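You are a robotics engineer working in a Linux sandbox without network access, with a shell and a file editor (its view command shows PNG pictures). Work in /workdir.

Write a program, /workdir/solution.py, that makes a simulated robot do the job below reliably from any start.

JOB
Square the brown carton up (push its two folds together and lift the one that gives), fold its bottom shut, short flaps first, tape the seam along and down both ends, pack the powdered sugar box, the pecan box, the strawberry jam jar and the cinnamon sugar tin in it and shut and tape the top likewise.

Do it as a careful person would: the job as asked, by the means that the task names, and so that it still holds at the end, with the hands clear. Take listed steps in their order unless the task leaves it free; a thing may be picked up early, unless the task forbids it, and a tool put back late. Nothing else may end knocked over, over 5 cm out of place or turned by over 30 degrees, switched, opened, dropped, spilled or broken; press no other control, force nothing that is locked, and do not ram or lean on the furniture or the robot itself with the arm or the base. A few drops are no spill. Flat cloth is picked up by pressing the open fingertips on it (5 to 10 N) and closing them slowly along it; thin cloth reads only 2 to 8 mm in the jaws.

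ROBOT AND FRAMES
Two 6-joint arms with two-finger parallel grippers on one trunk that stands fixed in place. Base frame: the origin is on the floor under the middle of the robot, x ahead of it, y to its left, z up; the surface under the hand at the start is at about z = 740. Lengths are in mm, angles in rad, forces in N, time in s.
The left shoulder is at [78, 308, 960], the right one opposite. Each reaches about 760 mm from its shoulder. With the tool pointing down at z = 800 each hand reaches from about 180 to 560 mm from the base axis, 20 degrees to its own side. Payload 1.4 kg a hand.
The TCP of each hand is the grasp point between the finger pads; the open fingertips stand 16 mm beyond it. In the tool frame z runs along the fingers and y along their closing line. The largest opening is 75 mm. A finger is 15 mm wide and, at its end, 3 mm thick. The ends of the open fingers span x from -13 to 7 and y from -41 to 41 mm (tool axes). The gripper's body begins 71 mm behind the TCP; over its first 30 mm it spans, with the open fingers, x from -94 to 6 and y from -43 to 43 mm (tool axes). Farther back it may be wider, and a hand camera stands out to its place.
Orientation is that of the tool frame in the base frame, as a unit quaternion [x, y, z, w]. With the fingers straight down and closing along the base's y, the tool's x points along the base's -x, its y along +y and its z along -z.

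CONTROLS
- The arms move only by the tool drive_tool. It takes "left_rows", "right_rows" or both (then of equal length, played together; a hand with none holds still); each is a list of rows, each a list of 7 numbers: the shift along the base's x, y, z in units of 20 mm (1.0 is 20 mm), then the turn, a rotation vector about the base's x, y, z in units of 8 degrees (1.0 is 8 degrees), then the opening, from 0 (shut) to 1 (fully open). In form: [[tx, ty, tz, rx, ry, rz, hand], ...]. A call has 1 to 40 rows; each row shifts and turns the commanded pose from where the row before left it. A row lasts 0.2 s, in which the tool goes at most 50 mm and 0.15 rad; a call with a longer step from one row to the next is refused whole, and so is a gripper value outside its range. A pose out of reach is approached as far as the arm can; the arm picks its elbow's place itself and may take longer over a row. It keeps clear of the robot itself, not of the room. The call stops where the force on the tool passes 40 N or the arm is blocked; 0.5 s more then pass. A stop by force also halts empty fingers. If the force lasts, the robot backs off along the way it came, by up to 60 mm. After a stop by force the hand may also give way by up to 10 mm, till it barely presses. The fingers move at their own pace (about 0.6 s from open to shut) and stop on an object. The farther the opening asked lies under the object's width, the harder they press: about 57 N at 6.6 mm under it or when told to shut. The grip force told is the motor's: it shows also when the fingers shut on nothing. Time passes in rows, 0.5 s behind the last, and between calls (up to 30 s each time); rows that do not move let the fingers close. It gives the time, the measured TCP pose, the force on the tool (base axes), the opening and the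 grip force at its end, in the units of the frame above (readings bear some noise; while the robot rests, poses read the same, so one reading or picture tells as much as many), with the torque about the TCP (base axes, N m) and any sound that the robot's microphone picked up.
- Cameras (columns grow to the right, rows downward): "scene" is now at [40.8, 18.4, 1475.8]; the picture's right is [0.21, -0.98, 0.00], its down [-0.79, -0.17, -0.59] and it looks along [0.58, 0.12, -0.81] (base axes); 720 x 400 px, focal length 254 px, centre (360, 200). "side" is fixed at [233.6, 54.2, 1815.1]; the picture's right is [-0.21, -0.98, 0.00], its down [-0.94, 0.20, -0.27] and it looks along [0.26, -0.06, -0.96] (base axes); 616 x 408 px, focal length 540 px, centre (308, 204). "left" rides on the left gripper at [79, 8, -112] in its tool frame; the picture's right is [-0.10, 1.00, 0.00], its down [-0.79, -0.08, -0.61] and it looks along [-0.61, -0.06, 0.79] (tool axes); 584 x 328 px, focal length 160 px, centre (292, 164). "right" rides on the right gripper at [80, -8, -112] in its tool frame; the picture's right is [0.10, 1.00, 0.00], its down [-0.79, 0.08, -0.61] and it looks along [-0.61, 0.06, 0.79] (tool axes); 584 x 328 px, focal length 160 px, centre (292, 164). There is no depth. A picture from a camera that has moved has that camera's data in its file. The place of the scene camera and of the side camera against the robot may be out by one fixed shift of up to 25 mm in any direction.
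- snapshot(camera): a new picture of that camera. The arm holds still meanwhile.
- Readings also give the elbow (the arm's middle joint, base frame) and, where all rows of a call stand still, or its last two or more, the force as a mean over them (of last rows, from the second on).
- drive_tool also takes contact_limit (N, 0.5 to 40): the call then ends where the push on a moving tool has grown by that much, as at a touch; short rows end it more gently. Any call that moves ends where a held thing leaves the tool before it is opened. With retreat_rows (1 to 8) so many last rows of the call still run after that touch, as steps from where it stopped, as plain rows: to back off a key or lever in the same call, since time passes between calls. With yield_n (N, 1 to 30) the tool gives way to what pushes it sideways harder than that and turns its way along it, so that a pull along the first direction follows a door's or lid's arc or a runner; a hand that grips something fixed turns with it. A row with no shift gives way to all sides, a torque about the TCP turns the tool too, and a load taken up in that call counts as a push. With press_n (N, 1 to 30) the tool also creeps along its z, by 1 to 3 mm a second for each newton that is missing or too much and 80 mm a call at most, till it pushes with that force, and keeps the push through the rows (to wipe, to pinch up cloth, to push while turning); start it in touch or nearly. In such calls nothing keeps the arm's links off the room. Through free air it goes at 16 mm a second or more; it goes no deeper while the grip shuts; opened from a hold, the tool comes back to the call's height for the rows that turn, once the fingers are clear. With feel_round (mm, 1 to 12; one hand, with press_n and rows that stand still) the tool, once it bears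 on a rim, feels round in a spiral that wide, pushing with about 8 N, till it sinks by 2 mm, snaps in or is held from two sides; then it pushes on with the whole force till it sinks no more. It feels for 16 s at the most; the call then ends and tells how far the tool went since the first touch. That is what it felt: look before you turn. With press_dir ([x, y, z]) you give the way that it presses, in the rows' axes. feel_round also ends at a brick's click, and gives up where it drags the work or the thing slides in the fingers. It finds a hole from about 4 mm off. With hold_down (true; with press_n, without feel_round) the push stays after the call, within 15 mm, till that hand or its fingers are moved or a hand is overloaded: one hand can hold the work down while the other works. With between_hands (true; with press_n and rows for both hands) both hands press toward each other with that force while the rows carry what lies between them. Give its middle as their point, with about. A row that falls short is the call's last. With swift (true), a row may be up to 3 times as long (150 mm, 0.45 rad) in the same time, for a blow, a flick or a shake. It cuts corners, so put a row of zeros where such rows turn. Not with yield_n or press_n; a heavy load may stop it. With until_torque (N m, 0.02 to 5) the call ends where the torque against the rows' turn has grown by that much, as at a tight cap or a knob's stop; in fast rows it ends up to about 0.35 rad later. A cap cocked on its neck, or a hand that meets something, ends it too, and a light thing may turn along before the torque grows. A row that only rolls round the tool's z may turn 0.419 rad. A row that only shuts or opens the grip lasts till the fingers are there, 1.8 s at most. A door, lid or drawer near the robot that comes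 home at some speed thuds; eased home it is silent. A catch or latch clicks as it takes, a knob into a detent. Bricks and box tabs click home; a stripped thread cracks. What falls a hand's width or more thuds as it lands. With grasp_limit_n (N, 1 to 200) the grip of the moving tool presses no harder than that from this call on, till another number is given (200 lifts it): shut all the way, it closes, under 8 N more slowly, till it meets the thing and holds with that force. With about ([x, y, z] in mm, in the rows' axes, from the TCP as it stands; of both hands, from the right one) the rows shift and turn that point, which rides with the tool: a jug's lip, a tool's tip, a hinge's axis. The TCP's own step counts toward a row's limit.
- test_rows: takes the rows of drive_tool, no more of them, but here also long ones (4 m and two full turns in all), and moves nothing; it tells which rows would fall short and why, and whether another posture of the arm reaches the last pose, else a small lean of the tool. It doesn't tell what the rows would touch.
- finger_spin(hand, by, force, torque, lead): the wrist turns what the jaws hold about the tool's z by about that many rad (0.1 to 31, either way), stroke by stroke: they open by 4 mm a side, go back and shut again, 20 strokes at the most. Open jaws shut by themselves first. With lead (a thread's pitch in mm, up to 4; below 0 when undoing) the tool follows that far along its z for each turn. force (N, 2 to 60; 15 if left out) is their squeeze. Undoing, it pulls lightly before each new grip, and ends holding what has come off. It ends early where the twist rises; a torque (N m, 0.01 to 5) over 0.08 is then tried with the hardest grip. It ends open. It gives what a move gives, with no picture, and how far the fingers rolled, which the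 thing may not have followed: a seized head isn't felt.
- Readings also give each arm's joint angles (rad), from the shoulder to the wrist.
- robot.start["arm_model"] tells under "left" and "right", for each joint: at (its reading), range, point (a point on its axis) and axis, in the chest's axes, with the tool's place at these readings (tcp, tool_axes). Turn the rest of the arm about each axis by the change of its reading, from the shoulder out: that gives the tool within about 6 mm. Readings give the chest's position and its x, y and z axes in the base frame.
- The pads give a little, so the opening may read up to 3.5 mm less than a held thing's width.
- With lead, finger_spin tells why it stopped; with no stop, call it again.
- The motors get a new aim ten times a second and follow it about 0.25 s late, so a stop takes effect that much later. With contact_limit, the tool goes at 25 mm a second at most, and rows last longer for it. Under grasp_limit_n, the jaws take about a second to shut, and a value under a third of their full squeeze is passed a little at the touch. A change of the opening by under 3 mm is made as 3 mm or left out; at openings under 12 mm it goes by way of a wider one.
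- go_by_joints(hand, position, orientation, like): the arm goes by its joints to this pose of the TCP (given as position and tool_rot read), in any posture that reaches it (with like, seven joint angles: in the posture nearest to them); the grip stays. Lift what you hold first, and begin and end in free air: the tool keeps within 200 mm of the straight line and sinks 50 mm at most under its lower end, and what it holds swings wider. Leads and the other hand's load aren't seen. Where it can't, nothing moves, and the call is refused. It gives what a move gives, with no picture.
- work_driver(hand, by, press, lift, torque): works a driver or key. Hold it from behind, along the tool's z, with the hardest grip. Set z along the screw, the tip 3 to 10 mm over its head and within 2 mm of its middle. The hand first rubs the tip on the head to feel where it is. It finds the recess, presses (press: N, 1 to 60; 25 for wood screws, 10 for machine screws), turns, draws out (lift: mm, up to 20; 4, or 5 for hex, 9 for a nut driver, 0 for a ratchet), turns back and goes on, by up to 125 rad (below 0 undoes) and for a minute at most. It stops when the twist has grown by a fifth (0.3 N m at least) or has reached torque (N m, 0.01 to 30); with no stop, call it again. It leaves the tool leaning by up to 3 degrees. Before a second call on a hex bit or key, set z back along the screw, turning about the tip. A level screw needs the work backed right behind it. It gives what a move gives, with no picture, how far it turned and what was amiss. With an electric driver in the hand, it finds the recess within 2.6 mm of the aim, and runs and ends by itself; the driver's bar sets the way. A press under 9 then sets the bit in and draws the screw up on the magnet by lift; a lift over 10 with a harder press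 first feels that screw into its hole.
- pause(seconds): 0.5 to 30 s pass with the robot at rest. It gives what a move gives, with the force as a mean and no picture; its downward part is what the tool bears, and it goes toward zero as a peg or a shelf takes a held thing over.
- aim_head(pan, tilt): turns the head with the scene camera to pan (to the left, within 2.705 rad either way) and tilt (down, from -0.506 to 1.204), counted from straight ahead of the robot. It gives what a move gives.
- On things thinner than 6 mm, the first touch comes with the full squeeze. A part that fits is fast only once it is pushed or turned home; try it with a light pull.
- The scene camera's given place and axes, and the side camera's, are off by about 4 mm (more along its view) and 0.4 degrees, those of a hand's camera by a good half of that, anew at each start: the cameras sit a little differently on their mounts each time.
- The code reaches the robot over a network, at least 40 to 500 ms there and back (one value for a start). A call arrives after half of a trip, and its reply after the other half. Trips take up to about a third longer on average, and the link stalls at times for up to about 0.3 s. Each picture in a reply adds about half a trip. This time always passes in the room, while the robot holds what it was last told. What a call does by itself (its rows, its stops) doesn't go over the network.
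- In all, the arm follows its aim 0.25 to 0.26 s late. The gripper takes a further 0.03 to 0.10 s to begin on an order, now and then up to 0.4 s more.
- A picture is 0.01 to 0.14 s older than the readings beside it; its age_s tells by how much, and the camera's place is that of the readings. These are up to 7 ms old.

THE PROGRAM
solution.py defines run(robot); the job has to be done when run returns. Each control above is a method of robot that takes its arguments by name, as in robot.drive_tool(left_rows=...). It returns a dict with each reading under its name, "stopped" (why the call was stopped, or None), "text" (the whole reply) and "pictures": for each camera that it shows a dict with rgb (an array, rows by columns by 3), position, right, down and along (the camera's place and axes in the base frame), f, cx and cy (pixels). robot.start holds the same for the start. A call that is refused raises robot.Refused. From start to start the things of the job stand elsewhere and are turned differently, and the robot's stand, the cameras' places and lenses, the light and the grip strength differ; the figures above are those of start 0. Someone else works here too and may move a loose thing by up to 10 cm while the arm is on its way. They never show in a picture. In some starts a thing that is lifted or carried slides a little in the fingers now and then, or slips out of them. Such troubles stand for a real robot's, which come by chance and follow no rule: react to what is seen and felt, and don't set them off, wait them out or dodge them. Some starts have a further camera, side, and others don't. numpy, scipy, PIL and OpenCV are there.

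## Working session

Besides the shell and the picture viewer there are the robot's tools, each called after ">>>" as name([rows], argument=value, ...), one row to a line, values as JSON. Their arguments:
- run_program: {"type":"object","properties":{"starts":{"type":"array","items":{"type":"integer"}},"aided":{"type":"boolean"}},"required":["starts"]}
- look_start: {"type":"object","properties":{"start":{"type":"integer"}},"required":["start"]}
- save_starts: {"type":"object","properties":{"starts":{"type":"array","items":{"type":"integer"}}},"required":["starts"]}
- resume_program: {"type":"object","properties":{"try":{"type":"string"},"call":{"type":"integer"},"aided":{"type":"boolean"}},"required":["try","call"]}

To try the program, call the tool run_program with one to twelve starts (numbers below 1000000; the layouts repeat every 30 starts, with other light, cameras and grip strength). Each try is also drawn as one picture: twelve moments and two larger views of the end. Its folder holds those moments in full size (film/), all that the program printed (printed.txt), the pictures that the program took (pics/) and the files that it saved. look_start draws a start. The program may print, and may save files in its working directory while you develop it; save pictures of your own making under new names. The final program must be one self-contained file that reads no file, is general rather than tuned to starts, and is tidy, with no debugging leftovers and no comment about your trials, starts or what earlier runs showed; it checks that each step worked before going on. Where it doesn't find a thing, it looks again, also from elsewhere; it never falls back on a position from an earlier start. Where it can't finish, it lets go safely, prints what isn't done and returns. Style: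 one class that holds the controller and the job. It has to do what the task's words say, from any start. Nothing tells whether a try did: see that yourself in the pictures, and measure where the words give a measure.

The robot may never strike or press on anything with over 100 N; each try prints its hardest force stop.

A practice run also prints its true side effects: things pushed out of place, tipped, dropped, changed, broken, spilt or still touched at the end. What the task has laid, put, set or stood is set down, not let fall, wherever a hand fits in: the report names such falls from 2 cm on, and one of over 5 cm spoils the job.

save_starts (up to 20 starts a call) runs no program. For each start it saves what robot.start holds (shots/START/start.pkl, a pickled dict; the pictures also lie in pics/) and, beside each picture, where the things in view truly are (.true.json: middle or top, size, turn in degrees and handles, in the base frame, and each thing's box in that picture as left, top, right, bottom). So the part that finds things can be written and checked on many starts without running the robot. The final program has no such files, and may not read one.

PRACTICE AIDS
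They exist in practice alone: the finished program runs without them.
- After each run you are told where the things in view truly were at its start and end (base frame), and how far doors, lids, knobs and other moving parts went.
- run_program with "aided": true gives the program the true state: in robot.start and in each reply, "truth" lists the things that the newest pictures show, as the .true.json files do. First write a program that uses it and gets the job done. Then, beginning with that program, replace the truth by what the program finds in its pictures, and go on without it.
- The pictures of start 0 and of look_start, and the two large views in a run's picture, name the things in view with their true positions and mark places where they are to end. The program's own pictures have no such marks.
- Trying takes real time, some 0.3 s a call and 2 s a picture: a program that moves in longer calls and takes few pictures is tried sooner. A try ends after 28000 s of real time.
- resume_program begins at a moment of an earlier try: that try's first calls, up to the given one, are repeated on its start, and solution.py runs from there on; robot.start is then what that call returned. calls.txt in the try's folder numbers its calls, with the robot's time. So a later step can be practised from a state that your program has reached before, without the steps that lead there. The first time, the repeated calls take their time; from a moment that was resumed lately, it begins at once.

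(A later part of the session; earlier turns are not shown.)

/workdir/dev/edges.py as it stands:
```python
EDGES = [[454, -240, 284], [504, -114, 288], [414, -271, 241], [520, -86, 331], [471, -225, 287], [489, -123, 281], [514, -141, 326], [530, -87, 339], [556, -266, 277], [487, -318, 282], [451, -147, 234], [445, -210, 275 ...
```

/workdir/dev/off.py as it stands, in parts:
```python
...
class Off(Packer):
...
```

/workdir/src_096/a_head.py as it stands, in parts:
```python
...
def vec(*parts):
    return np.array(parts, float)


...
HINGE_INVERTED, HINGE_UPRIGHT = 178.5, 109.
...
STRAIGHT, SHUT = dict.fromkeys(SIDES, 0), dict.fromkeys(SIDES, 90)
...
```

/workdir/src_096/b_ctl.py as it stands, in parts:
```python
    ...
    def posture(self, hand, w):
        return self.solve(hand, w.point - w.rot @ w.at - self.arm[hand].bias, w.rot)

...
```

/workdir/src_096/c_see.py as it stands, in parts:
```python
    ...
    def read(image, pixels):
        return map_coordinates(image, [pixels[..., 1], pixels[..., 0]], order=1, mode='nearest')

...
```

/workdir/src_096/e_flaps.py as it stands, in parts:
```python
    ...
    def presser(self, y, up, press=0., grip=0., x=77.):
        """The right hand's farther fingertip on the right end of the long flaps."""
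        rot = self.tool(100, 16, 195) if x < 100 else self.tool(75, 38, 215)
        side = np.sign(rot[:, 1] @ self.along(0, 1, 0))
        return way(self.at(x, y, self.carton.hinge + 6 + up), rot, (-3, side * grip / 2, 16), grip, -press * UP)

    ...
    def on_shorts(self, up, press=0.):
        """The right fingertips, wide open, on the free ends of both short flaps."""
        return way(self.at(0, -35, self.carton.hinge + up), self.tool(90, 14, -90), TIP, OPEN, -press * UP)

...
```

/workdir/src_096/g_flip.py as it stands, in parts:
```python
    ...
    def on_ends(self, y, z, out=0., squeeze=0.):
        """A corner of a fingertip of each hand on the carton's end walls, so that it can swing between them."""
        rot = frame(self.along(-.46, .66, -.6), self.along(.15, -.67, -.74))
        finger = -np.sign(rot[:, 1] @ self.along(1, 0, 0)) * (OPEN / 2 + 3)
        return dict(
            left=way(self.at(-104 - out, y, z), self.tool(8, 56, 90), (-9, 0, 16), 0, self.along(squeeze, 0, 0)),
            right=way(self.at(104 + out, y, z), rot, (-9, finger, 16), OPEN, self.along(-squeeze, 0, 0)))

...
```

```bash
cd /workdir; cat src/a_head.py; cat dev/dry.py
```

```text
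"""Squares a flat carton, folds and tapes its bottom, packs four things, and shuts and tapes its top.

Lengths are in mm, angles in degrees and forces in N, all in the robot's base frame. In the
carton's own frame X runs along its length to the right, Y away from the robot and z up.
"""
import math
from functools import reduce
from itertools import product
from types import SimpleNamespace as Record

import cv2
import numpy as np
from scipy.linalg import block_diag
from scipy.ndimage import map_coordinates
from scipy.spatial.transform import Rotation


class Trouble(Exception):
    """A step has not gone as it should."""


def vec(*parts):
    return np.array(parts, float)


def unit(v):
    return np.asarray(v, float) / np.linalg.norm(v)


def sin(angle):
    return math.sin(math.radians(angle))


def cos(angle):
    return math.cos(math.radians(angle))


def atan2(y, x):
    return math.degrees(math.atan2(y, x))


def wrap(angle, period=360):
    return (angle + period / 2) % period - period / 2


def rot_x(a):
    return np.array([[1, 0, 0], [0, cos(a), -sin(a)], [0, sin(a), cos(a)]])


def rot_y(a):
    return np.array([[cos(a), 0, sin(a)], [0, 1, 0], [-sin(a), 0, cos(a)]])


def rot_z(a):
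    return np.array([[cos(a), -sin(a), 0], [sin(a), cos(a), 0], [0, 0, 1]])


def turn_of(rot):
    """The rotation vector of a matrix, in degrees."""
    return np.degrees(Rotation.from_matrix(rot).as_rotvec())


def turned(turn):
    """The matrix of a rotation vector in degrees."""
    return Rotation.from_rotvec(np.radians(turn)).as_matrix()


def frame(z, x):
    """Axes with the given z, and x as near to the given one as can be."""
    z = unit(z)
    x = unit(x - z * (x @ z))
    return np.column_stack([x, np.cross(z, x), z])


def tool(heading, tilt, camera):
    """Fingers down, the camera toward one heading, then the tips swung by tilt toward another."""
    return rot_z(heading) @ rot_y(-tilt) @ rot_z(camera - heading) @ np.diag([1., -1, -1])


def way(point=None, rot=None, at=(0, 0, 0), grip=None, force=None):
    """A waypoint: the tool's own point `at` comes to `point` and pushes there with `force`.

    What is left out stays as it was.
    """
    return Record(point=point, rot=rot, at=vec(*at), grip=grip, force=force)


def changed(record, **changes):
    return Record(**{**vars(record), **changes})


def moved(w, shift=0, **changes):
    return changed(w, **{'point': w.point + shift, **changes})


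def block(origin, rot, low, high):
    """A solid box as (middle, axes, half sizes)."""
    low, high = vec(*low), vec(*high)
    return origin + rot @ (low + high) / 2, rot, np.abs(high - low) / 2


def edge_points(middle, axes, half):
    """Points along the edges of a box."""
    grid = np.array(list(product(*(np.linspace(-h, h, math.ceil(h / 9) + 1) for h in half))))
    return middle + grid[(np.abs(grid) >= half - 1e-6).sum(1) >= 2] @ axes.T


def box_plates(middle, axes, half):
    """The faces of a box. A plate is its middle, two half sides, and whether it is round and whether printed."""
    sides = axes.T * half[:, None]
    return np.array([(middle + sign * sides[k], sides[k - 1], sides[k - 2], ZERO)
                     for k in range(3) for sign in (1, -1)])


def disc_plates(middle, radius, printed=False):
    """A level disc."""
    return np.array([(middle, (radius, 0, 0), (0, radius, 0), (1, printed, 0))], float)


def can_plates(foot, radius, height):
    """The side and the top of an upright cylinder."""
    side = np.array([((radius * .99, 0, height / 2), (0, radius * .197, 0), (0, 0, height / 2), ZERO)])
    return np.vstack([disc_plates(foot + UP * height, radius),
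                      *(placed(side, foot, rot_z(angle)) for angle in np.arange(0, 360, 22.5))])


def placed(plates, origin, axes):
    """Plates that are given in a frame with this origin and these axes."""
    result = plates.copy()
    result[:, :3] = plates[:, :3] @ axes.T
    result[:, 0] += origin
    return result


def shifted(plates, pivot, move):
    """Plates turned about a pivot and shifted; the move is a shift and a rotation vector."""
    rot = turned(move[3:])
    return placed(plates, pivot - rot @ pivot + move[:3], rot)


def tube_plates(middle, axes, shear, upper, lower, flat):
    """The carton's outer faces: four walls round the z of the axes, the flaps, and a flat one's slits."""
    x, y, z = axes.T
    slant, right, corner = x * cos(shear) + y * sin(shear), x * sin(shear) - y * cos(shear), CARD * sin(shear)
    walls = dict(left=(-100 * x, -right, slant, 70, 54.5), right=(100 * x, right, slant, 70, 54.5),
                 near=(-70 * slant, -y, x, 100, 56.5), far=(70 * slant, y, x, 100, 56.5))
    plates = [(middle + place + out * CARD, side * (half + corner), z * high, ZERO)
              for place, out, side, half, high in walls.values()]
    for sign, flaps in ((1, upper), (-1, lower)):
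        for name, (place, out, side, half, high) in walls.items():
            reach = (sign * z * cos(flaps[name]) - out * sin(flaps[name])) * (high + 14.5) / 2
            plates.append((middle + place + out * CARD + sign * z * high + reach, side * half, reach, ZERO))
        if flat:
            plates.append((middle - 100 * x + 70 * slant + y * (CARD + .3) + sign * z * 91, x * 2, z * 35, (0, 1, 0)))
    return np.array(plates)


def first_hit(plates, origin, rays):
    """How far along each ray the nearest plate lies, and which one it is."""
    sides = np.stack([plates[:, 1], plates[:, 2], np.cross(plates[:, 1], plates[:, 2])], 2)
    dual = np.linalg.inv(sides)
    start, run = dual @ (origin - plates[:, 0])[:, :, None], dual @ rays.T
    far = -start[:, 2] / (run[:, 2] + 1e-15)
    a, b = (np.abs(start[:, k] + far * run[:, k]) for k in (0, 1))
    inside = np.where(plates[:, 3, :1] > 0, np.hypot(a, b), np.maximum(a, b)) <= 1
    far = np.where(inside & (far > 12), far, 1e6)
    return far.min(0), far.argmin(0)


UP, ZERO, LEVEL = vec(0, 0, 1), vec(0, 0, 0), np.eye(3)
TABLE = 740.
HANDS = ('left', 'right')

# The arms: joint ranges, joint stiffness (N m/rad), the tool's axes at the wrist, the fingertips.
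LOW, HIGH = vec(-148, -88, 2, -88, -88, -118), vec(148, 118, 168, 88, 88, 118)
LOWEST_AIM = LOW + vec(1, 1, 16, .5, .5, .5)
STIFFNESS = vec(80, 80, 80, 10, 10, 10)
FARTHEST_LEAD = 100.
FLANGE = rot_y(90)
TIP = vec(-3, 0, 16)
OPEN = 75.

# The carton between its creases, its card, its flaps' creases above the table, its shear when flat.
LENGTH, WIDTH, FLAP, CARD = 204., 144., 71.5, 3.8
HINGE_INVERTED, HINGE_UPRIGHT = 178.5, 109.
FLAT = 2
SIDES = ('left', 'right', 'near', 'far')
STRAIGHT, SHUT = dict.fromkeys(SIDES, 0), dict.fromkeys(SIDES, 90)

# The tape gun as it lies, x along its handle toward the roller: its parts and the roller's middle.
GUN_PARTS = (((-153, -28, 16), (-20, -6, 42)), ((-21, -46, 0), (87, 62, 58)),
             ((87, -63, 0), (154, -22, 58)))
ROLLER = vec(143, -52, 29)

# Its red handle and core, and the tool's pose on the handle for taping and for just moving it.
GUN_RED = np.vstack([box_plates(*block(ZERO, LEVEL, (-153, -28, 14), (-27, -7, 44))),
                     disc_plates(vec(33, 8, 54), 37.5)])
TAPING_HOLD = way(vec(-50, -17, 29), rot_y(-22) @ frame(-UP, vec(1, 0, 0)))
MOVING_HOLDS = [way(vec(-68, -17, 29), tool(0, tilt, camera))
                for tilt, camera in ((42, 180), (28, 180), (12, 180), (12, 0), (-15, 0))]

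# Blends of log red, green and blue in which things stand out from whatever is round them.
TINTS = dict(card=(-.4, -.4, -.2), blue=(-.6, 0, .6), green=(-.6, 1, -.4), red=(1, -1, 0), white=(-.5, -.2, .7),
             tape=(.7, 0, -.7))
BROWN, ANY_COLOUR = 'card tape', 'card tape red'

# Things by name: size, the radius of a round one's label, the tints of its face and edges, the turns to search.
THINGS = {'powdered sugar box': ((50, 80, 36), 0, 'blue', ANY_COLOUR, 180),
          'pecan box': ((48, 76, 32), 0, 'green', ANY_COLOUR, 180),
          'strawberry jam jar': ((50, 50, 44), 19, 'white', ANY_COLOUR, 0),
          'cinnamon sugar tin': ((55, 55, 40), 22.5, 'red', ANY_COLOUR, 0),
          'tray': ((202, 202, 10), 0, 'white', 'white', 90),
          'tape gun': ((307, 125, 58), 0, 'red', 'red', 360)}

# The head's pan and tilt (rad) for the work, and for looking elsewhere.
GLANCES = ((-.25, .95), (.25, 1.1), (-.6, .8))

# Where the right hand looks for the tape gun.
LOOKOUT = way(vec(400, -540, 960), tool(-20, 15, 160))

# Edges: how many directions are told apart, the slope of a faint one, and the grey level lost in grain.
DIRECTIONS, FAINT, DARK = 12, .012, 50

# How far off the scene camera's pose and the joints' zeros may be, and a hand besides that.
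SCENE_DOUBT, JOINT_DOUBT = (15, 15, 15, .4, .4, .4), (.8, .8, 1.2, 2, 2, 3.5)
HAND_DOUBT = vec(3, 3, 3, .9, .9, .9)


class Packer:
    """The controller of both arms, the cameras' measurements and the job."""

    def __init__(self, robot):
        self.robot = robot
        self.reply = robot.start
        self.arm = {}
        for hand, side in zip(HANDS, (1, -1)):
            arm = self.arm[hand] = Record(
                side=side, base=vec(*self.reply['chest position']) + vec(60, 300 * side, 0),
                grip=min(OPEN, self.reply[hand + '_grip_width']), at=ZERO, bias=ZERO, offset=np.zeros(6),
                weight=None, cargo=[], outline=[], trim=np.zeros(6))
            self.take_over(hand)
        self.scene_error = np.zeros(6)
        self.doubt = np.diag(np.square(SCENE_DOUBT + JOINT_DOUBT * 2))
        *self.things, self.tray, self.gun = (
            Record(name=name, size=vec(*size), disc=disc, tint=tint, edges=edges, period=period, foot=None, yaw=0,
                   held=None, done=False, grasp=None, relay=None)
            for name, (size, disc, tint, edges, period) in THINGS.items())
        for thing, end in zip(self.things, (-1, 1, -1, 1)):
            thing.end = end
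        self.gun.home = self.gun.rest = self.gun.hold = None
        self.edge = self.carton = self.spot = None
        self.shapes, self.views, self.folded = {}, {}, []
        self.calibrated = self.gun.seen = False
        self.sealed = self.attempt = self.lost = self.veer = 0
"""dry run of the job's code paths on an ideal robot: catches crashes, reach and clearance"""
exec(open('/workdir/dev/off.py').read())
class Dry(Off):
    def call(s,*a,**k): return s.reply
    def joints(s,h): return s.arm[h].q if hasattr(s.arm[h],'q') else super().joints(h)
    def width(s,h):
        f=sys._getframe(1); n=f.f_code.co_name
        return 3 if n=='pinch_flap' else 22 if n=='take_gun' else f.f_locals['thing'].size[0] if n=='pick' else s.arm[h].grip
    def picture(s,*a,**k): return None
    def find(s,*a): return True
    def look_at(s,*a): return 0
    def find_things(s,*a): return [t for t in s.things if not t.done]
    def find_gun(s,*a): s.gun.seen=True; return True
    def slide_flat(s,path): s.note+=str([[*a[:2].astype(int).tolist(),round(b)] for a,b in path][-1]).replace(' ',''); super().slide_flat(path)
    def check_hold(s): return 0
    def face_work(s,*a): pass
    def look(s,*a,**k): s.views={'scene':None}; s.carton=changed(s.carton,flaps=dict(s.carton.flaps))
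    def tape_shows(s,cam,xs=(),end=0): return np.array([True]*len(xs) if not end and len(xs)<5 else [s.tp>1]*6+[s.tp>0]*6 if not end else [s.tp>(end<0)])
    def roll_end(s,h): super().roll_end(h); s.tp+=1
    def push_folds(s,*a):
        s.bs=s.choose_backstop()[0]; super().push_folds(*a); s.carton.foot=s.carton.foot
    def take_step(s,name,step):
        if "stand" in name: s.note+=f'gun {s.gun.foot[:2]} stop {s.bs:.0f} tube {s.carton.foot[:2]} {s.carton.yaw:.0f} edge {s.edge} push {s.best_push()[1]} {s.best_push()[0]:.0f}'
        if 'long' in name: s.tp=0
        s.stage=name; print(name,s.attempt) if s.verbose else 0; step()
for st in map(int,sys.argv[1:]):
    P=Dry(st,len(sys.argv)==2); P.names=[]; P.note=''; t0=time.process_time()
    import io,contextlib; buf=io.StringIO()
    try:
        with contextlib.redirect_stdout(sys.stdout if P.verbose else buf): P.work()
    except Exception as e: print('EXC',repr(e)[:60],end=' ')
    print(st,'' if 'is packed' in buf.getvalue() else buf.getvalue()[:40],P.note,' '.join(f'{k}={v:.0f}' for k,v in P.worst.items() if not (k.endswith('room2') and v>-7.6) and not ('relay' in k and v>-7 and 'ik' not in k)),f'{time.process_time()-t0:.0f}s',flush=True)
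```

```bash
cd /workdir; cat src/c_things.py
```

```text
    # ------------------------------------------------------------------ seeing the carton

    @staticmethod
    def carton_values(carton):
        return vec(*carton.foot[:2], carton.yaw, carton.shear, 0, 0, 0, *carton.flaps.values(), *carton.under.values())

    @staticmethod
    def carton_from(carton, values):
        return changed(carton, foot=vec(*values[:2], TABLE), yaw=values[2], shear=values[3] if values[3] > 8 else FLAT,
                       flaps=dict(zip(SIDES, values[7:11])))

    @staticmethod
    def carton_plates(carton, values):
        """The carton's faces for (x, y, yaw, shear, rise, two tilts, four flaps, the four at the other end)."""
        axes, shear = rot_z(values[2]), values[3]
        if carton.hinge:
            middle = vec(*values[:2], TABLE + carton.hinge - 51.5)
        else:
            middle, axes = vec(*values[:2], TABLE) + axes @ vec(70 * cos(shear), 0, CARD + 70 * sin(shear)), axes @ rot_x(90)
        upper, lower = dict(zip(SIDES, values[7:11])), dict(zip(SIDES, values[11:]))
        plates = tube_plates(middle, axes, shear, upper, lower, carton.shear == FLAT)
        return shifted(plates, middle, vec(0, 0, *values[4:7], 0))

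    @staticmethod
    def carton_spread(carton, shift, loose):
        """How far each of the carton's values may be off; a loose carton may hang askew in a hand."""
        flat = carton.shear == FLAT
        flaps = [.5 if flat or carton.taped else 4 if carton.hinge else 2] * 4
        under = [.5 if flat or carton.under['near'] > 45 else 2.5] * 4
        return vec(shift, shift, shift / 2.5, 0.3 if flat else 3, *vec(1, .4, .4) * (6 if loose else 1), *flaps, *under)

    def track(self, view, carton, shift, loose=False):
        """Fits the carton to one picture; tells the fit, with the carton that it gives."""
        fit = self.fit(view, lambda values: self.carton_plates(carton, values), self.carton_values(carton),
                       np.diag(self.carton_spread(carton, shift, loose) ** 2), BROWN)
        fit.carton = self.carton_from(carton, fit.values)
        return fit

    def swing_flaps(self, view, carton, names):
        """The carton with each of these flaps at the angle where it best matches the picture."""
        def worth(option):
            marks = self.contours(view, self.carton_plates(option, self.carton_values(option)))
            return (self.match(view, BROWN, 1, marks.pixels, marks.layer) - .25).sum()

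        for name in names:
            now = carton.flaps[name]
            options = [changed(carton, flaps={**carton.flaps, name: angle})
                       for angle in (now, *range(-6, 125 if name in HANDS else 95, 6))]
            carton = max(options, key=lambda option: worth(option) - min(1.5, abs(option.flaps[name] - now) / 10))
        return carton

    def find_carton(self, view, shapes, middle, reach):
        """The best fit of any of these shapes, turned any way, within reach of a place."""
        rough = []
        for shape in shapes:
            rest = self.carton_values(shape)[3:]
            stand_out = self.scan(view, lambda v: self.carton_plates(shape, vec(*v, *rest)), 'card', middle, reach, -90, 180)
            grid = product(*(at + vec(-80, 0, 80) for at in middle[:2]), (-135, -90, -45, 0))
            for (x, y, yaw), shift in [(place.values, 8) for place in stand_out] + [(place, 40) for place in grid]:
                rough.append(self.track(view, changed(shape, foot=vec(x, y, TABLE), yaw=yaw), shift))
        rough.sort(key=lambda fit: (.4 - fit.share) * fit.points)
        return max((self.track(view, fit.carton, 8) for fit in rough[:4]), key=lambda fit: fit.score)

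    def other_shapes(self):
        """How else the carton may lie or stand at this point of the job."""
        def shape(hinge, flaps, under):
            return changed(self.carton, hinge=hinge, shear=88, flaps=flaps, under=under, taped=flaps is SHUT)

        if any(thing.done for thing in self.things):
            return []
        if not self.sealed:
            return [shape(0, STRAIGHT, STRAIGHT), shape(HINGE_INVERTED, STRAIGHT, STRAIGHT)]
        return [shape(0, STRAIGHT, SHUT), shape(HINGE_UPRIGHT, STRAIGHT, SHUT), shape(HINGE_INVERTED, SHUT, STRAIGHT)]

    def look(self, *hands, flaps=(), shears=(), anyhow=False, loose=False):
        """Measures the carton, and these hands against it.

        It may have other angles at these flaps, have one of these shears, or lie anyhow.
        """
        cameras = ['scene', *(hand for hand in hands if hand != self.gun.held)]
        views, old = [self.picture(camera) for camera in cameras], self.carton
        fit = max((self.track(views[0], changed(old, shear=shear), shift, loose)
                   for shear, shift in product((old.shear, *shears), (8, 30))), key=lambda fit: fit.score)
        if flaps:
            fit = self.track(views[0], self.swing_flaps(views[0], fit.carton, flaps), 8, loose)
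        if fit.share < (.6 if anyhow else .52):
            other = self.find_carton(views[0], [fit.carton, *self.other_shapes() * anyhow], old.foot, 140)
            fit = other if other.share > .5 and other.score > fit.score + 3 else fit
        if fit.share < .42 and fit.points > 40:
            raise Trouble('the carton does not show as it should')
        carton = fit.carton
        values, _ = self.measure(views, lambda values: self.carton_plates(carton, values),
                                 self.carton_values(carton), self.carton_spread(carton, 4, loose), BROWN)
        self.carton, self.views = self.carton_from(carton, values), dict(zip(cameras, views))
        if self.gun.held in hands:
            self.sight_roller(views[0])

    def look_at_flaps(self, **how):
        """Looks at the standing carton with no hand on it: long flaps that stay down are held by tape."""
        self.look(flaps=('near', 'far'), **how)
        flaps = self.carton.flaps
        taped = min(flaps['near'], flaps['far']) > 72
        self.carton = changed(self.carton, taped=taped, flaps=dict(SHUT) if taped else flaps)

    def carried(self, w, old):
        """A waypoint that was meant for the carton as it was thought to stand before."""
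        turn = rot_z(self.carton.yaw - old.yaw)
        return changed(w, point=self.carton.foot + turn @ (w.point - old.foot), rot=turn @ w.rot)

    def line_up(self, **ways):
        """Takes hands to waypoints close to the carton, and puts them right by what the cameras show."""
        for hand, w in ways.items():
            if np.linalg.norm(self.aim(hand).point - w.point) > 45:
                self.travel(hand, w)
        for _ in range(3):
            old = self.carton
            self.go(10, **ways)
            self.settle(*ways)
            self.look(*ways)
            if np.linalg.norm(self.carton.foot - old.foot) > 30 or abs(self.carton.yaw - old.yaw) > 12:
                raise Trouble('the carton is not where it was')
            ways = {hand: self.carried(w, old) for hand, w in ways.items()}
            miss = max(np.linalg.norm(self.aim(hand).point - w.point) for hand, w in ways.items())
            if miss < 9:
                break
        if miss > 3:
            self.go(10, **ways)

    def tape_shows(self, camera, xs=(), end=0):
        """Whether tape shows on the seam at these places along it, and at three down an end wall.

        Tape is redder than the card beside it; where it gleams, it is bluer as well.
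        """
        view, top = self.views[camera], self.carton.hinge + 6
        points = np.array([self.at(x, 0, top) for x in xs]
                          + [self.at(104 * end, 0, top - down) for down in (11, 26, 42) if end])
        on, beside = (np.median([[self.read(channel, self.project(view, points + self.along(0, y, 0)))
                                  for channel in cv2.split(view.light)] for y in ys], 0)
                      for ys in ((-15, -9, 9, 15), (-48, -40, 40, 48)))
        red, green, blue = on - beside
        return (red - green + .75 * np.maximum(0, blue - green) > .045) & self.shows(view, points)

    # ------------------------------------------------------------------ seeing the other things

    def thing_plates(self, thing, foot, yaw):
        """What shows of a thing in its tint."""
        if thing is self.gun:
            return placed(GUN_RED, foot, rot_z(yaw))
        if thing.disc:
            return disc_plates(foot + UP * thing.size[2], thing.disc, True)
        return box_plates(*self.thing_block(changed(thing, foot=foot, yaw=yaw)))

    def find(self, view, thing, middle, reach, others=()):
        """Looks for a thing near a place and apart from others, and notes where it is if it shows."""
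        def build(values):
            return self.thing_plates(thing, vec(*values[:2], middle[2] + sum(values[3:])), values[2])

        best, values = .16, None
        for place in self.scan(view, build, thing.tint, middle, reach, thing.yaw, thing.period):
            fit = self.fit(view, build, vec(*place.values, 0), np.diag(np.square((5, 5, 4, 2.5))), thing.edges)
            apart = all(math.dist(fit.values[:2], other.foot[:2]) > 42 for other in others)
            worth = place.score * fit.share * fit.points / max(20, len(self.contours(view, build(fit.values), False).rim))
            if apart and worth > best:
                best, values = worth, fit.values
        if values is not None:
            thing.foot = vec(*values[:2], middle[2])
            thing.yaw += wrap(values[2] - thing.yaw, thing.period) if thing.period else 0
        return values is not None

    def look_at(self, thing, hand):
        """Measures a thing and the hand against it; tells how far it is from where it was thought to be."""
        def build(values):
            foot = vec(*values[:2], thing.foot[2])
            plates = self.thing_plates(thing, foot, values[2])
            return np.vstack([plates, can_plates(foot, thing.size[0] / 2, thing.size[2] - .3)]) if thing.disc else plates

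        self.settle(hand)
        view, old = self.picture(hand), vec(*thing.foot[:2], thing.yaw)
        near, far = (self.fit(view, lambda v: shifted(build(v[:3]), view.pivot, v[3:]), vec(*old, *np.zeros(6)),
                              np.diag(vec(shift, shift, 5, *HAND_DOUBT * 1.3) ** 2), thing.edges) for shift in (6, 30))
        start = far.values[:3] if far.score > near.score + 4 else old
        values, fits = self.measure([view], build, start, (6, 6, 4), thing.edges, .4)
        if not fits[hand].good:
            raise Trouble(f'the {thing.name} is not where it was')
        thing.foot, thing.yaw = vec(*values[:2], thing.foot[2]), values[2] * bool(thing.period)
        return math.dist(values[:2], old[:2])

    def gun_in_hand(self, hold):
        """The gun's origin and axes, for a pose of the right tool in the gun's own frame."""
        point, rot = self.pose('right')
        return point - rot @ hold.rot.T @ hold.point, rot @ hold.rot.T

    def check_hold(self):
        """Measures how the gun lies in the fingers; tells by how many degrees it has turned in them."""
        def slid(move):
            return way(TAPING_HOLD.point + move[:3], turned(move[3:]) @ TAPING_HOLD.rot)

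        hold = self.gun.hold
        start = vec(*(hold.point - TAPING_HOLD.point), *turn_of(hold.rot @ TAPING_HOLD.rot.T)) * (1, 0, 0, 0, 1, 0)
        fit = self.fit(self.picture('right', cargo=False), lambda move: placed(GUN_RED, *self.gun_in_hand(slid(move))),
                       start, np.diag(np.square((6, 2, 3, 1.5, 4, 1.5))), 'red')
        if fit.share > .5:
            self.gun.hold = slid(fit.values)
        return np.linalg.norm(turn_of(self.gun.hold.rot @ TAPING_HOLD.rot.T))

    def sight_roller(self, view):
        """Puts the right hand's place right by where the scene camera shows the gun, across its line of sight."""
        origin, axes = self.gun_in_hand(self.gun.hold)
        middle, roller = origin + axes @ vec(30, 0, 29), origin + axes @ ROLLER
        fit = self.fit(view, lambda move: shifted(placed(GUN_RED, origin, axes), middle, move),
                       np.zeros(6), np.diag(np.square((5, 5, 5, 2, 2, 2))), 'red')
        if fit.share > .5:
            miss = middle + fit.values[:3] + turned(fit.values[3:]) @ (roller - middle) - roller
            sight = unit(roller - view.place)
            self.arm['right'].bias = self.arm['right'].bias + miss - sight * (miss @ sight)

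    def find_edge(self, view):
        """The table's near edge: the last place, going out, that is much darker than its top."""
        points = np.array([[(x, y, TABLE) for y in range(-500, 301, 20)] for x in range(120, 460, 4)])
        red = np.quantile(self.read(view.light[..., 0], self.project(view, points)), .65, axis=1)
        return points[np.flatnonzero(red < red[-12:].mean() - .3).max(initial=0), 0, 0] + 4

    def find_things(self, view, reach=150):
        """Finds the tray and the things still to be packed, and tells which of these show."""
        tray = self.tray
        self.find(view, tray, *((vec(480, 130, TABLE), 280) if tray.foot is None else (tray.foot, reach)))
        found = []
        for thing in self.things if tray.foot is not None else ():
            middle = tray.foot + UP * 4 if thing.foot is None else thing.foot
            if not thing.done and not thing.held and self.find(view, thing, middle, reach, found):
                found.append(thing)
        return found

    def find_gun(self, middle, reach):
        """Looks for the tape gun near a place, from the right hand and then from the head."""
        self.gun.seen = any(self.find(self.picture(camera), self.gun, middle, reach) for camera in ('right', 'scene'))
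        return self.gun.seen

    def seek_gun(self):
        """Looks for the tape gun round where it last was, with the right hand at one place after another."""
        for lookout in (self.aside('right'), LOOKOUT, moved(LOOKOUT, vec(-70, -80, 0))):
            self.travel('right', lookout)
            if self.find_gun(self.gun.foot, 200):
                return
        raise Trouble('the tape gun does not show')

    def face_work(self, turn=GLANCES[0]):
        if np.abs(vec(*self.reply['head pan, tilt']) - turn).max() > .03:
            self.call('aim_head', pan=turn[0], tilt=turn[1])

    def glances(self):
        """Pictures of the table with the head turned the usual way, then other ways."""
        for turn in GLANCES:
            self.face_work(turn)
            yield self.picture('scene')

    def find_again(self):
        """Looks for the carton, however it may lie now."""
        self.face_work(GLANCES[(self.lost - 1) % 3])
        if self.carton.hinge:
            self.look_at_flaps(anyhow=True)
        else:
            self.look(shears=(FLAT, 20, 35, 50, 65, 78, 88), anyhow=True)
        self.face_work()
        self.lost = 0

    def survey(self):
        """Finds the table's edge, the flat carton, the tray with the things, and the tape gun."""
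        flat = Record(foot=ZERO, yaw=-90, shear=FLAT, hinge=0, flaps=STRAIGHT, under=STRAIGHT, taped=False)
        for hand in HANDS:
            self.step(hand, UP * max(0, 970 - self.where(hand)[2]))
        self.go(40, by_joints=True, left=self.aside('left'), right=LOOKOUT)
        for view in self.glances():
            self.edge = self.edge or self.find_edge(view)
            fit = self.find_carton(view, [flat], vec(470, -230, TABLE), 240)
            self.carton = fit.carton if fit.share > .5 else self.carton
            self.find_things(view)
            self.find_gun(vec(490, -560, TABLE), 200)
            missing = [thing.name for thing in (self.tray, *self.things, self.gun) if thing.foot is None]
            if self.carton and not missing:
                self.face_work()
                return self.choose_spot()
        raise Trouble('nothing shows of the ' + ', '.join(missing or ['carton']))

    def calibrate(self):
        """Shows each hand the flat carton, to learn how far off the joints and the scene camera read."""
        for hand, roll in (('right', 180), ('right', 105), ('left', -90)):
            middle = self.at(70, 0, 130)
            out = unit((middle - self.arm[hand].base) * (1, 1, 0))
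            heading = atan2(out[1], out[0])
            options = ((None, [way(middle - out * back, tool(heading, tilt, heading + roll), grip=OPEN)])
                       for back, tilt in product(range(30, 400, 30), (0, 15, 30, 44)))
            self.park(HANDS[hand == 'left'])
            self.travel(hand, self.choose(hand, options, self.room(), 0, 12)[2][0])
            self.look(hand)
        self.park(*HANDS)
        self.look()
        self.find_things(self.views['scene'], 60)
        self.find_gun(self.gun.foot, 60)
        self.choose_rest()
        self.calibrated = True
```

```bash
cd /workdir; cat dev/off.py; cat dev/rep.py; grep -n "def astray" -A6 src/*.py; grep -n "def tool(self\|def at(\|def along(" -A4 src/*.py; grep -n "offsets" runs/096_start4[02]/log.txt
```

```text
"""offline: a Packer on an ideal robot in one of the saved layouts"""
import sys,glob,json,pickle,time
sys.path.insert(0,'/workdir/dev')
import lays
exec(''.join(open(f).read() for f in sorted(glob.glob('/workdir/src/*.py'))))
exec(open('/workdir/dev/edges.py').read())
np.set_printoptions(precision=0,suppress=True,linewidth=200)
NAMES={'powdered sugar box':'sugar','pecan box':'pecan','strawberry jam jar':'jar','cinnamon sugar tin':'tin'}
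class Fake:
    Refused=KeyError
    def __init__(s,st): s.start=pickle.load(open(f'/workdir/shots/{st}/start.pkl','rb'))
class Off(Packer):
    def __init__(s,st,verbose=False):
        super().__init__(Fake(st)); L=lays.layout(st); s.verbose=verbose; s.stage=''; s.worst={}
        s.carton=Record(foot=L['O'],yaw=L['Y'],shear=2,hinge=0,flaps=STRAIGHT,under=STRAIGHT,taped=False); s.edge=EDGES[st][2]
        for t in s.things: t.foot=vec(*L['items'][t.name]['centre'][:2],744); t.yaw=L['items'][t.name]['yaw']
        s.tray.foot,s.tray.yaw=L['tray'][:2]
        G=json.load(open('/workdir/dev/guns.json')) if glob.glob('/workdir/dev/guns.json') else {}
        g=L['gun'] or (str(st) in G and (vec(*G[str(st)][:2],740),G[str(st)][2])) or (vec(s.edge+215,L['O'][1]-340,740),8); s.gun.foot,s.gun.yaw=g[:2]; s.choose_spot()
        for h in HANDS: sd=s.arm[h].side; s.arm[h].q=s.posture(h,way(vec(330,440*sd,970),tool(20*sd,20,180+20*sd)))[0]
    def where(s,h): return s.aim(h).point
    def settle(s,*a): pass
    def log(s,*a): pass
    def look(s,*a,**k): pass
    def look_at(s,*a,**k): pass
    def take_over(s,h):
        if not hasattr(s.arm[h],'q'): super().take_over(h)
    def play(s,plan,rest,squeeze):
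        f=sys._getframe(1)
        while f.f_code.co_name in ('play','go','step'): f=f.f_back
        trav=f.f_code.co_name=='travel'
        if trav: f=f.f_back
        n=len(next(iter(plan.values()))); mg={h:99 for h in plan}; cl={h:(99,'') for h in plan}; hh=99
        for i in sorted({*range(0,n,2),n-1}):
            for h,st in plan.items(): a=s.arm[h]; a.q,a.grip,a.force,a.at=st[i]
            for h in plan:
                a=s.arm[h]; mg[h]=min(mg[h],s.rate(h,[s.aim(h)])); o=HANDS[h=='left']
                cl[h]=min(cl[h],min((s.clearance(h,a.q,max(a.grip,50*bool(a.cargo)),[b]),f'room{j}') for j,b in enumerate(s.room(False,s.gun if 'gun' in f.f_code.co_name else f.f_locals.get('thing'))) if j),(s.clearance(h,a.q,a.grip,s.room(False)[:1],25)+5,'table'),(s.clearance(h,a.q,max(a.grip,50*bool(a.cargo)),s.carton_blocks() if trav else s.plates(),0 if trav or 'pack_thing'==f.f_code.co_name else 30),'carton'),(s.clearance(h,a.q,a.grip,s.hand_blocks(o)),'hand'))
        bad=any(mg[h]<4 or cl[h][0]<(-9 if cl[h][1]=='carton' else 2) for h in plan)
        while f.f_code.co_name in ('line_up','between','roll','park','let_go'): f=f.f_back
        if s.verbose: print(f"   {f.f_code.co_name}:{f.f_lineno-f.f_code.co_firstlineno}{'T' if trav else ''} n{n}",*[f'{h[0]} ik {mg[h]:.0f} {cl[h][1]} {cl[h][0]:.0f};' for h in plan])
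        elif bad:
            for h in plan:
                for what,v,lim in (('ik',mg[h],4),(cl[h][1],cl[h][0],-9 if cl[h][1]=='carton' else 2)):
                    k=f"{f.f_code.co_name}{'T' if trav else ''}{'^' if s.sealed else ''}.{h[0]}.{what}"
                    if v<lim: s.worst[k]=min(s.worst.get(k,99),v)
        return True
    def plates(s):
        c=s.carton
        if not c.hinge: return [block(ZERO,LEVEL,(0,0,0),(1,1,1))]
        A=rot_z(c.yaw); top=c.hinge+6+FLAP*max(0,cos(max(c.flaps['near'],c.flaps['far'])))
        return [block(c.foot,A,(-102,g*70,0),(102,g*74,top-6)) for g in (1,-1)]+[block(c.foot,A,(g*100,-70,0),(g*104,70,c.hinge+2+FLAP*(c.flaps['left']+c.flaps['right']<5)*('pack' in s.stage))) for g in (1,-1)]
"""replay of pictures from runs >= 092: Rep(run).at(k) restores the program's state before picture k"""
import sys,glob,json,pickle,time
sys.path.insert(0,'/workdir/tools'); from pn import files
exec(''.join(open(f).read() for f in sorted(glob.glob('/workdir/src/*.py'))))
exec(open('/workdir/dev/aid.py').read().split('class Dev')[0])
def I(v): return '(' + ','.join(str(int(round(x))) for x in v) + ')'
class Rep(Packer):
    def __init__(s,run):
        s.S,s.F=files(run)
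        class R: start=s.S[0]['reply']; Refused=KeyError
        super().__init__(R); s.run=run
    def index(s,n,cam='s'): return min((k for k in range(len(s.S)) if s.S[k]['cam'].startswith(cam)),key=lambda k:abs(s.S[k]['n']-n))
    def goto(s,k):
        s.k=k; s.__dict__.update(pickle.loads(s.S[k]['state'])); [vars(t).update(edges=THINGS[t.name][3],period=THINGS[t.name][4]) for t in (*s.things,s.tray,s.gun)]; s.reply=s.S[k]['reply']; s.sh=s.S[k]; return s
    def call(s,control,**kw):
        k=next(k for k in range(s.k,len(s.S)) if s.S[k]['cam']==kw['camera']); sh=s.S[k]
        return {'pictures':{sh['cam']:{**sh['pic'],'rgb':cv2.imread(s.F[k])[...,::-1]}}}
    def true(s):
        t=true_carton(s.sh['truth'],88); return t and as_record(t,s.carton)
    def err(s,c=None):
        c=c or s.carton; r=s.true(); return vec(*(rot_z(c.yaw).T@(c.foot-r.foot))[:2],wrap(c.yaw-r.yaw,180),c.shear-r.shear)
    def draw(s,view,plates,im=None,col=(0,255,0),sc=2):
        if im is None: im=cv2.resize(np.uint8(np.clip(np.exp(view.light)-DARK,0,255))[...,::-1],None,fx=sc,fy=sc)
        for p in s.contours(view,plates).pixels: cv2.circle(im,tuple(np.int32((p+.5)*sc)),1,col,-1)
        return im
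src/d_open.py:15:    def astray(self, shift, turn):
src/d_open.py-16-        """Whether the carton is farther than this off the work spot."""
src/d_open.py-17-        return np.linalg.norm(self.carton.foot - self.spot.foot) > shift or abs(self.carton.yaw - self.spot.yaw) > turn
src/d_open.py-18-
src/d_open.py-19-    def carton_blocks(self):
src/d_open.py-20-        carton, axes = self.carton, rot_z(self.carton.yaw)
src/d_open.py-21-        if carton.hinge:
src/d_open.py:4:    def at(self, x, y, z):
src/d_open.py-5-        """A point of the carton's frame, z above the table."""
src/d_open.py-6-        return self.carton.foot + rot_z(self.carton.yaw) @ vec(x, y, z)
src/d_open.py-7-
src/d_open.py:8:    def along(self, x, y, z):
src/d_open.py-9-        return rot_z(self.carton.yaw) @ vec(x, y, z)
src/d_open.py-10-
src/d_open.py:11:    def tool(self, heading, tilt, camera):
src/d_open.py-12-        """A tool's axes, with headings counted from the carton's X."""
src/d_open.py-13-        return rot_z(self.carton.yaw) @ tool(heading, tilt, camera)
src/d_open.py-14-
src/d_open.py-15-    def astray(self, shift, turn):
runs/096_start40/log.txt:12:   scene (9,3,-11) offsets [-0.4, 0.2, -0.1, 0.4, -0.2, -0.1] [-0.3, -0.6, -0.1, -0.9, -0.4, -0.6]
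runs/096_start42/log.txt:12:   scene (7,0,-7) offsets [-1.3, 0.1, -0.3, -1.1, 1.9, 0.2] [0.3, -0.4, 0.0, -1.0, -0.6, -4.1]
```

```bash
cd /workdir; cat > dev/x1.py <<'E'
exec(open('/workdir/dev/off.py').read())
P=Off(12); print(P.spot)
for hinge in (HINGE_INVERTED,HINGE_UPRIGHT):
  for x,y,yaw in ((421,-246,-55),(435,-225,-61),(442,-233,-54),(428,-255,-63),(435,-225,-55),(435,-225,-67),(455,-225,-61),(415,-225,-61)):
    P.carton=Record(foot=vec(x,y,740),yaw=yaw,shear=88,hinge=hinge,flaps=STRAIGHT,under=STRAIGHT,taped=False)
    print(hinge,x,y,yaw,*[f"{n} {P.posture('right',w)[1]:.0f}{P.posture('right',w)[0]}" for n,w in (('s85',P.on_shorts(85)),('s0',P.on_shorts(0)),('p',P.presser(20,14)))])
E
python3 dev/x1.py
```

```text
namespace(foot=array([ 432., -235.,  740.]), yaw=-61.651983970763084)
178.5 421 -246 -55 s85 14[  5.  10.  84.  74.   7. -29.] s0 34[  5.  10. 103.  54.   7. -29.] p 21[-8. 31. 72. 67. 13. 33.]
178.5 435 -225 -61 s85 15[  9.  13.  80.  73.   5. -19.] s0 34[  9.  13. 100.  54.   5. -19.] p 23[-6. 31. 73. 65. 11. 41.]
178.5 442 -233 -54 s85 13[  7.  15.  78.  75.   7. -28.] s0 33[  7.  15.  98.  55.   7. -28.] p 18[-6. 37. 63. 70. 13. 34.]
178.5 428 -255 -63 s85 15[  5.  11.  83.  73.   5. -22.] s0 34[  5.  11. 103.  54.   5. -22.] p 23[-10.  29.  75.  65.  12.  39.]
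178.5 435 -225 -55 s85 14[  9.  14.  80.  74.   6. -26.] s0 33[  9.  13.  99.  55.   6. -26.] p 20[-5. 34. 68. 68. 12. 36.]
178.5 435 -225 -67 s85 15[ 10.  13.  81.  73.   3. -13.] s0 35[ 10.  13. 100.  53.   3. -13.] p 26[-7. 27. 78. 62. 10. 46.]
178.5 455 -225 -61 s85 13[  9.  18.  74.  75.   5. -20.] s0 33[  9.  17.  94.  55.   5. -20.] p 20[-6. 36. 65. 68. 11. 41.]
178.5 415 -225 -61 s85 16[ 10.   9.  86.  72.   5. -19.] s0 35[ 10.   9. 105.  53.   5. -19.] p 26[-6. 26. 80. 62. 11. 41.]
109.0 421 -246 -55 s85 30[  5.  10. 100.  58.   7. -29.] s0 45[  5.  15. 114.  39.   7. -29.] p 31[-8. 33. 85. 52. 13. 33.]
109.0 435 -225 -61 s85 31[  9.  12.  97.  57.   5. -19.] s0 44[  9.  17. 111.  39.   5. -19.] p 31[-6. 33. 86. 50. 11. 41.]
109.0 442 -233 -54 s85 29[  7.  14.  94.  59.   7. -28.] s0 42[  7.  19. 108.  40.   7. -28.] p 27[-6. 38. 77. 55. 13. 34.]
109.0 428 -255 -63 s85 31[  5.  10. 100.  57.   5. -22.] s0 45[  5.  15. 114.  38.   5. -22.] p 32[-10.  31.  88.  50.  12.  39.]
109.0 435 -225 -55 s85 30[  9.  13.  96.  58.   6. -26.] s0 43[  9.  18. 110.  39.   6. -26.] p 29[-5. 36. 81. 53. 12. 36.]
109.0 435 -225 -67 s85 31[ 10.  12.  97.  57.   3. -13.] s0 44[ 10.  17. 111.  38.   3. -13.] p 33[-7. 30. 90. 47. 10. 46.]
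109.0 455 -225 -61 s85 29[  9.  17.  91.  59.   5. -20.] s0 41[  9.  21. 105.  40.   5. -20.] p 27[-6. 37. 79. 53. 11. 41.]
109.0 415 -225 -61 s85 31[ 10.   8. 102.  57.   5. -19.] s0 44[ 10.  13. 116.  37.   5. -19.] p 34[-6. 28. 92. 48. 11. 41.]
```

```bash
cd /workdir; cat > dev/x1.py <<'E'
exec(open('/workdir/dev/off.py').read())
P=Off(12); print(P.spot)
for hinge,yy,z in ((HINGE_INVERTED,0,148),(HINGE_INVERTED,-22,84),(HINGE_UPRIGHT,0,79)):
  for x,y,yaw in ((421,-246,-55),(435,-225,-61),(442,-233,-54),(435,-225,-48),(435,-225,-72),(435,-225,-80),(465,-225,-61),(405,-225,-61)):
    P.carton=Record(foot=vec(x,y,740),yaw=yaw,shear=88,hinge=hinge,flaps=STRAIGHT,under=STRAIGHT,taped=False)
    print(hinge,x,y,yaw,*[f"{n} {P.posture(h,w[h])[1]:.0f}{P.posture(h,w[h])[0] if h=='right' else ''}" for n,w in (('hi',P.on_ends(yy-15,z+45,45)),('25',P.on_ends(yy,z,25)),('0',P.on_ends(yy,z))) for h in ('right','left')])
E
python3 dev/x1.py; grep -c "take_ends" runs/09[3-6]_start*/log.txt
```

```text
namespace(foot=array([ 432., -235.,  740.]), yaw=-61.651983970763084)
178.5 421 -246 -55 hi -6[-27.  59.  36.  94.  53. -86.] hi 33 25 13[-24.  53.  57.  75.  53. -81.] 25 31 0 21[-22.  46.  69.  67.  53. -79.] 0 30
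178.5 435 -225 -61 hi 14[-26.  47.  58.  74.  53. -74.] hi 24 25 24[-23.  45.  72.  59.  53. -69.] 25 23 0 29[-21.  40.  81.  52.  53. -66.] 0 23
178.5 442 -233 -54 hi -14[-24.  70.  14. 102.  53. -83.] hi 31 25 11[-21.  58.  48.  77.  53. -78.] 25 30 0 19[-20.  50.  62.  68.  53. -76.] 0 29
178.5 435 -225 -48 hi -18[-21.  71.  14. 106.  53. -88.] hi 38 25 -1[-19.  67.  31.  89.  53. -84.] 25 36 0 11[-17.  56.  53.  77.  53. -82.] 0 35
178.5 435 -225 -72 hi 30[-29.  32.  84.  54.  53. -62.] hi 13 25 35[-26.  33.  93.  40.  52. -57.] 25 12 0 37[-23.  29. 100.  34.  51. -53.] 0 13
178.5 435 -225 -80 hi 37[-32.  22.  98.  42.  51. -53.] hi 3 25 38[-28.  25. 106.  28.  50. -48.] 25 3 0 39[-25.  21. 112.  22.  49. -43.] 0 5
178.5 465 -225 -61 hi 8[-24.  56.  42.  80.  53. -72.] hi 22 25 18[-21.  52.  59.  62.  53. -67.] 25 21 0 23[-19.  46.  70.  55.  53. -64.] 0 21
178.5 405 -225 -61 hi 16[-27.  40.  70.  72.  53. -77.] hi 27 25 29[-24.  39.  82.  57.  53. -72.] 25 25 0 33[-22.  34.  90.  50.  53. -69.] 0 25
178.5 421 -246 -55 hi 8[-29.  57.  55.  80.  52. -90.] hi 35 25 22[-26.  55.  68.  65.  53. -85.] 25 33 0 28[-25.  50.  79.  57.  53. -83.] 0 32
178.5 435 -225 -61 hi 24[-28.  47.  72.  63.  53. -78.] hi 26 25 29[-25.  48.  82.  49.  53. -73.] 25 25 0 33[-23.  43.  90.  42.  53. -70.] 0 25
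178.5 442 -233 -54 hi 6[-26.  61.  46.  82.  53. -87.] hi 33 25 19[-23.  59.  61.  66.  53. -82.] 25 32 0 24[-22.  53.  73.  58.  53. -79.] 0 31
178.5 435 -225 -48 hi -8[-23.  73.  25.  96.  52. -92.] hi 40 25 12[-21.  65.  50.  76.  53. -88.] 25 38 0 20[-19.  57.  64.  67.  53. -85.] 0 37
178.5 435 -225 -72 hi 35[-32.  34.  95.  43.  53. -66.] hi 15 25 36[-28.  37. 102.  29.  52. -60.] 25 14 0 36[-26.  33. 109.  23.  52. -56.] 0 14
178.5 435 -225 -80 hi 36[-34.  25. 110.  31.  52. -57.] hi 5 25 37[-30.  30. 115.  16.  51. -51.] 25 5 0 38[-27.  27. 121.  10.  50. -46.] 0 7
178.5 465 -225 -61 hi 19[-26.  53.  61.  66.  53. -75.] hi 24 25 24[-23.  54.  71.  52.  53. -71.] 25 23 0 29[-22.  48.  81.  44.  53. -67.] 0 23
178.5 405 -225 -61 hi 27[-30.  42.  82.  61.  53. -81.] hi 26 25 33[-27.  43.  91.  47.  53. -76.] 25 27 0 35[-25.  39.  99.  41.  53. -73.] 0 27
109.0 421 -246 -55 hi 10[-27.  59.  52.  78.  53. -86.] hi 33 25 21[-24.  58.  65.  62.  53. -81.] 25 31 0 26[-22.  52.  76.  55.  53. -79.] 0 30
109.0 435 -225 -61 hi 23[-26.  50.  69.  61.  53. -74.] hi 24 25 27[-23.  51.  78.  47.  53. -69.] 25 23 0 32[-21.  46.  87.  40.  53. -66.] 0 23
109.0 442 -233 -54 hi 7[-24.  64.  41.  81.  53. -83.] hi 31 25 16[-21.  62.  57.  64.  53. -78.] 25 30 0 23[-20.  55.  69.  56.  53. -76.] 0 29
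109.0 435 -225 -48 hi -10[-21.  78.  14.  98.  53. -88.] hi 37 25 11[-19.  68.  45.  74.  53. -84.] 25 36 0 19[-17.  60.  61.  65.  53. -82.] 0 35
109.0 435 -225 -72 hi 34[-29.  37.  92.  41.  53. -62.] hi 13 25 36[-26.  40.  99.  27.  52. -57.] 25 12 0 37[-23.  36. 105.  21.  51. -53.] 0 13
109.0 435 -225 -80 hi 37[-32.  28. 106.  28.  51. -53.] hi 3 25 38[-28.  33. 112.  14.  50. -48.] 25 3 0 39[-25.  30. 117.   8.  49. -43.] 0 5
109.0 465 -225 -61 hi 16[-24.  57.  56.  65.  53. -72.] hi 22 25 22[-21.  57.  67.  50.  53. -67.] 25 21 0 27[-19.  51.  77.  43.  53. -64.] 0 21
109.0 405 -225 -61 hi 28[-27.  44.  79.  58.  53. -77.] hi 25 25 32[-24.  45.  88.  44.  53. -72.] 25 25 0 35[-22.  41.  96.  38.  53. -69.] 0 25
runs/093_start32/log.txt:0
runs/093_start38/log.txt:0
runs/093_start39/log.txt:2
runs/093_start44/log.txt:3
runs/093_start47/log.txt:6
runs/094_start34/log.txt:0
runs/094_start41/log.txt:0
runs/094_start54/log.txt:0
runs/094_start62/log.txt:16
runs/094_start69/log.txt:0
runs/094_start77/log.txt:6
runs/095_start34/log.txt:0
runs/095_start37/log.txt:9
runs/095_start43/log.txt:6
runs/095_start54/log.txt:6
runs/095_start69/log.txt:0
runs/095_start77/log.txt:12
runs/096_start39/log.txt:9
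runs/096_start40/log.txt:6
runs/096_start42/log.txt:3
runs/096_start48/log.txt:9
runs/096_start64/log.txt:6
runs/096_start84/log.txt:3
```

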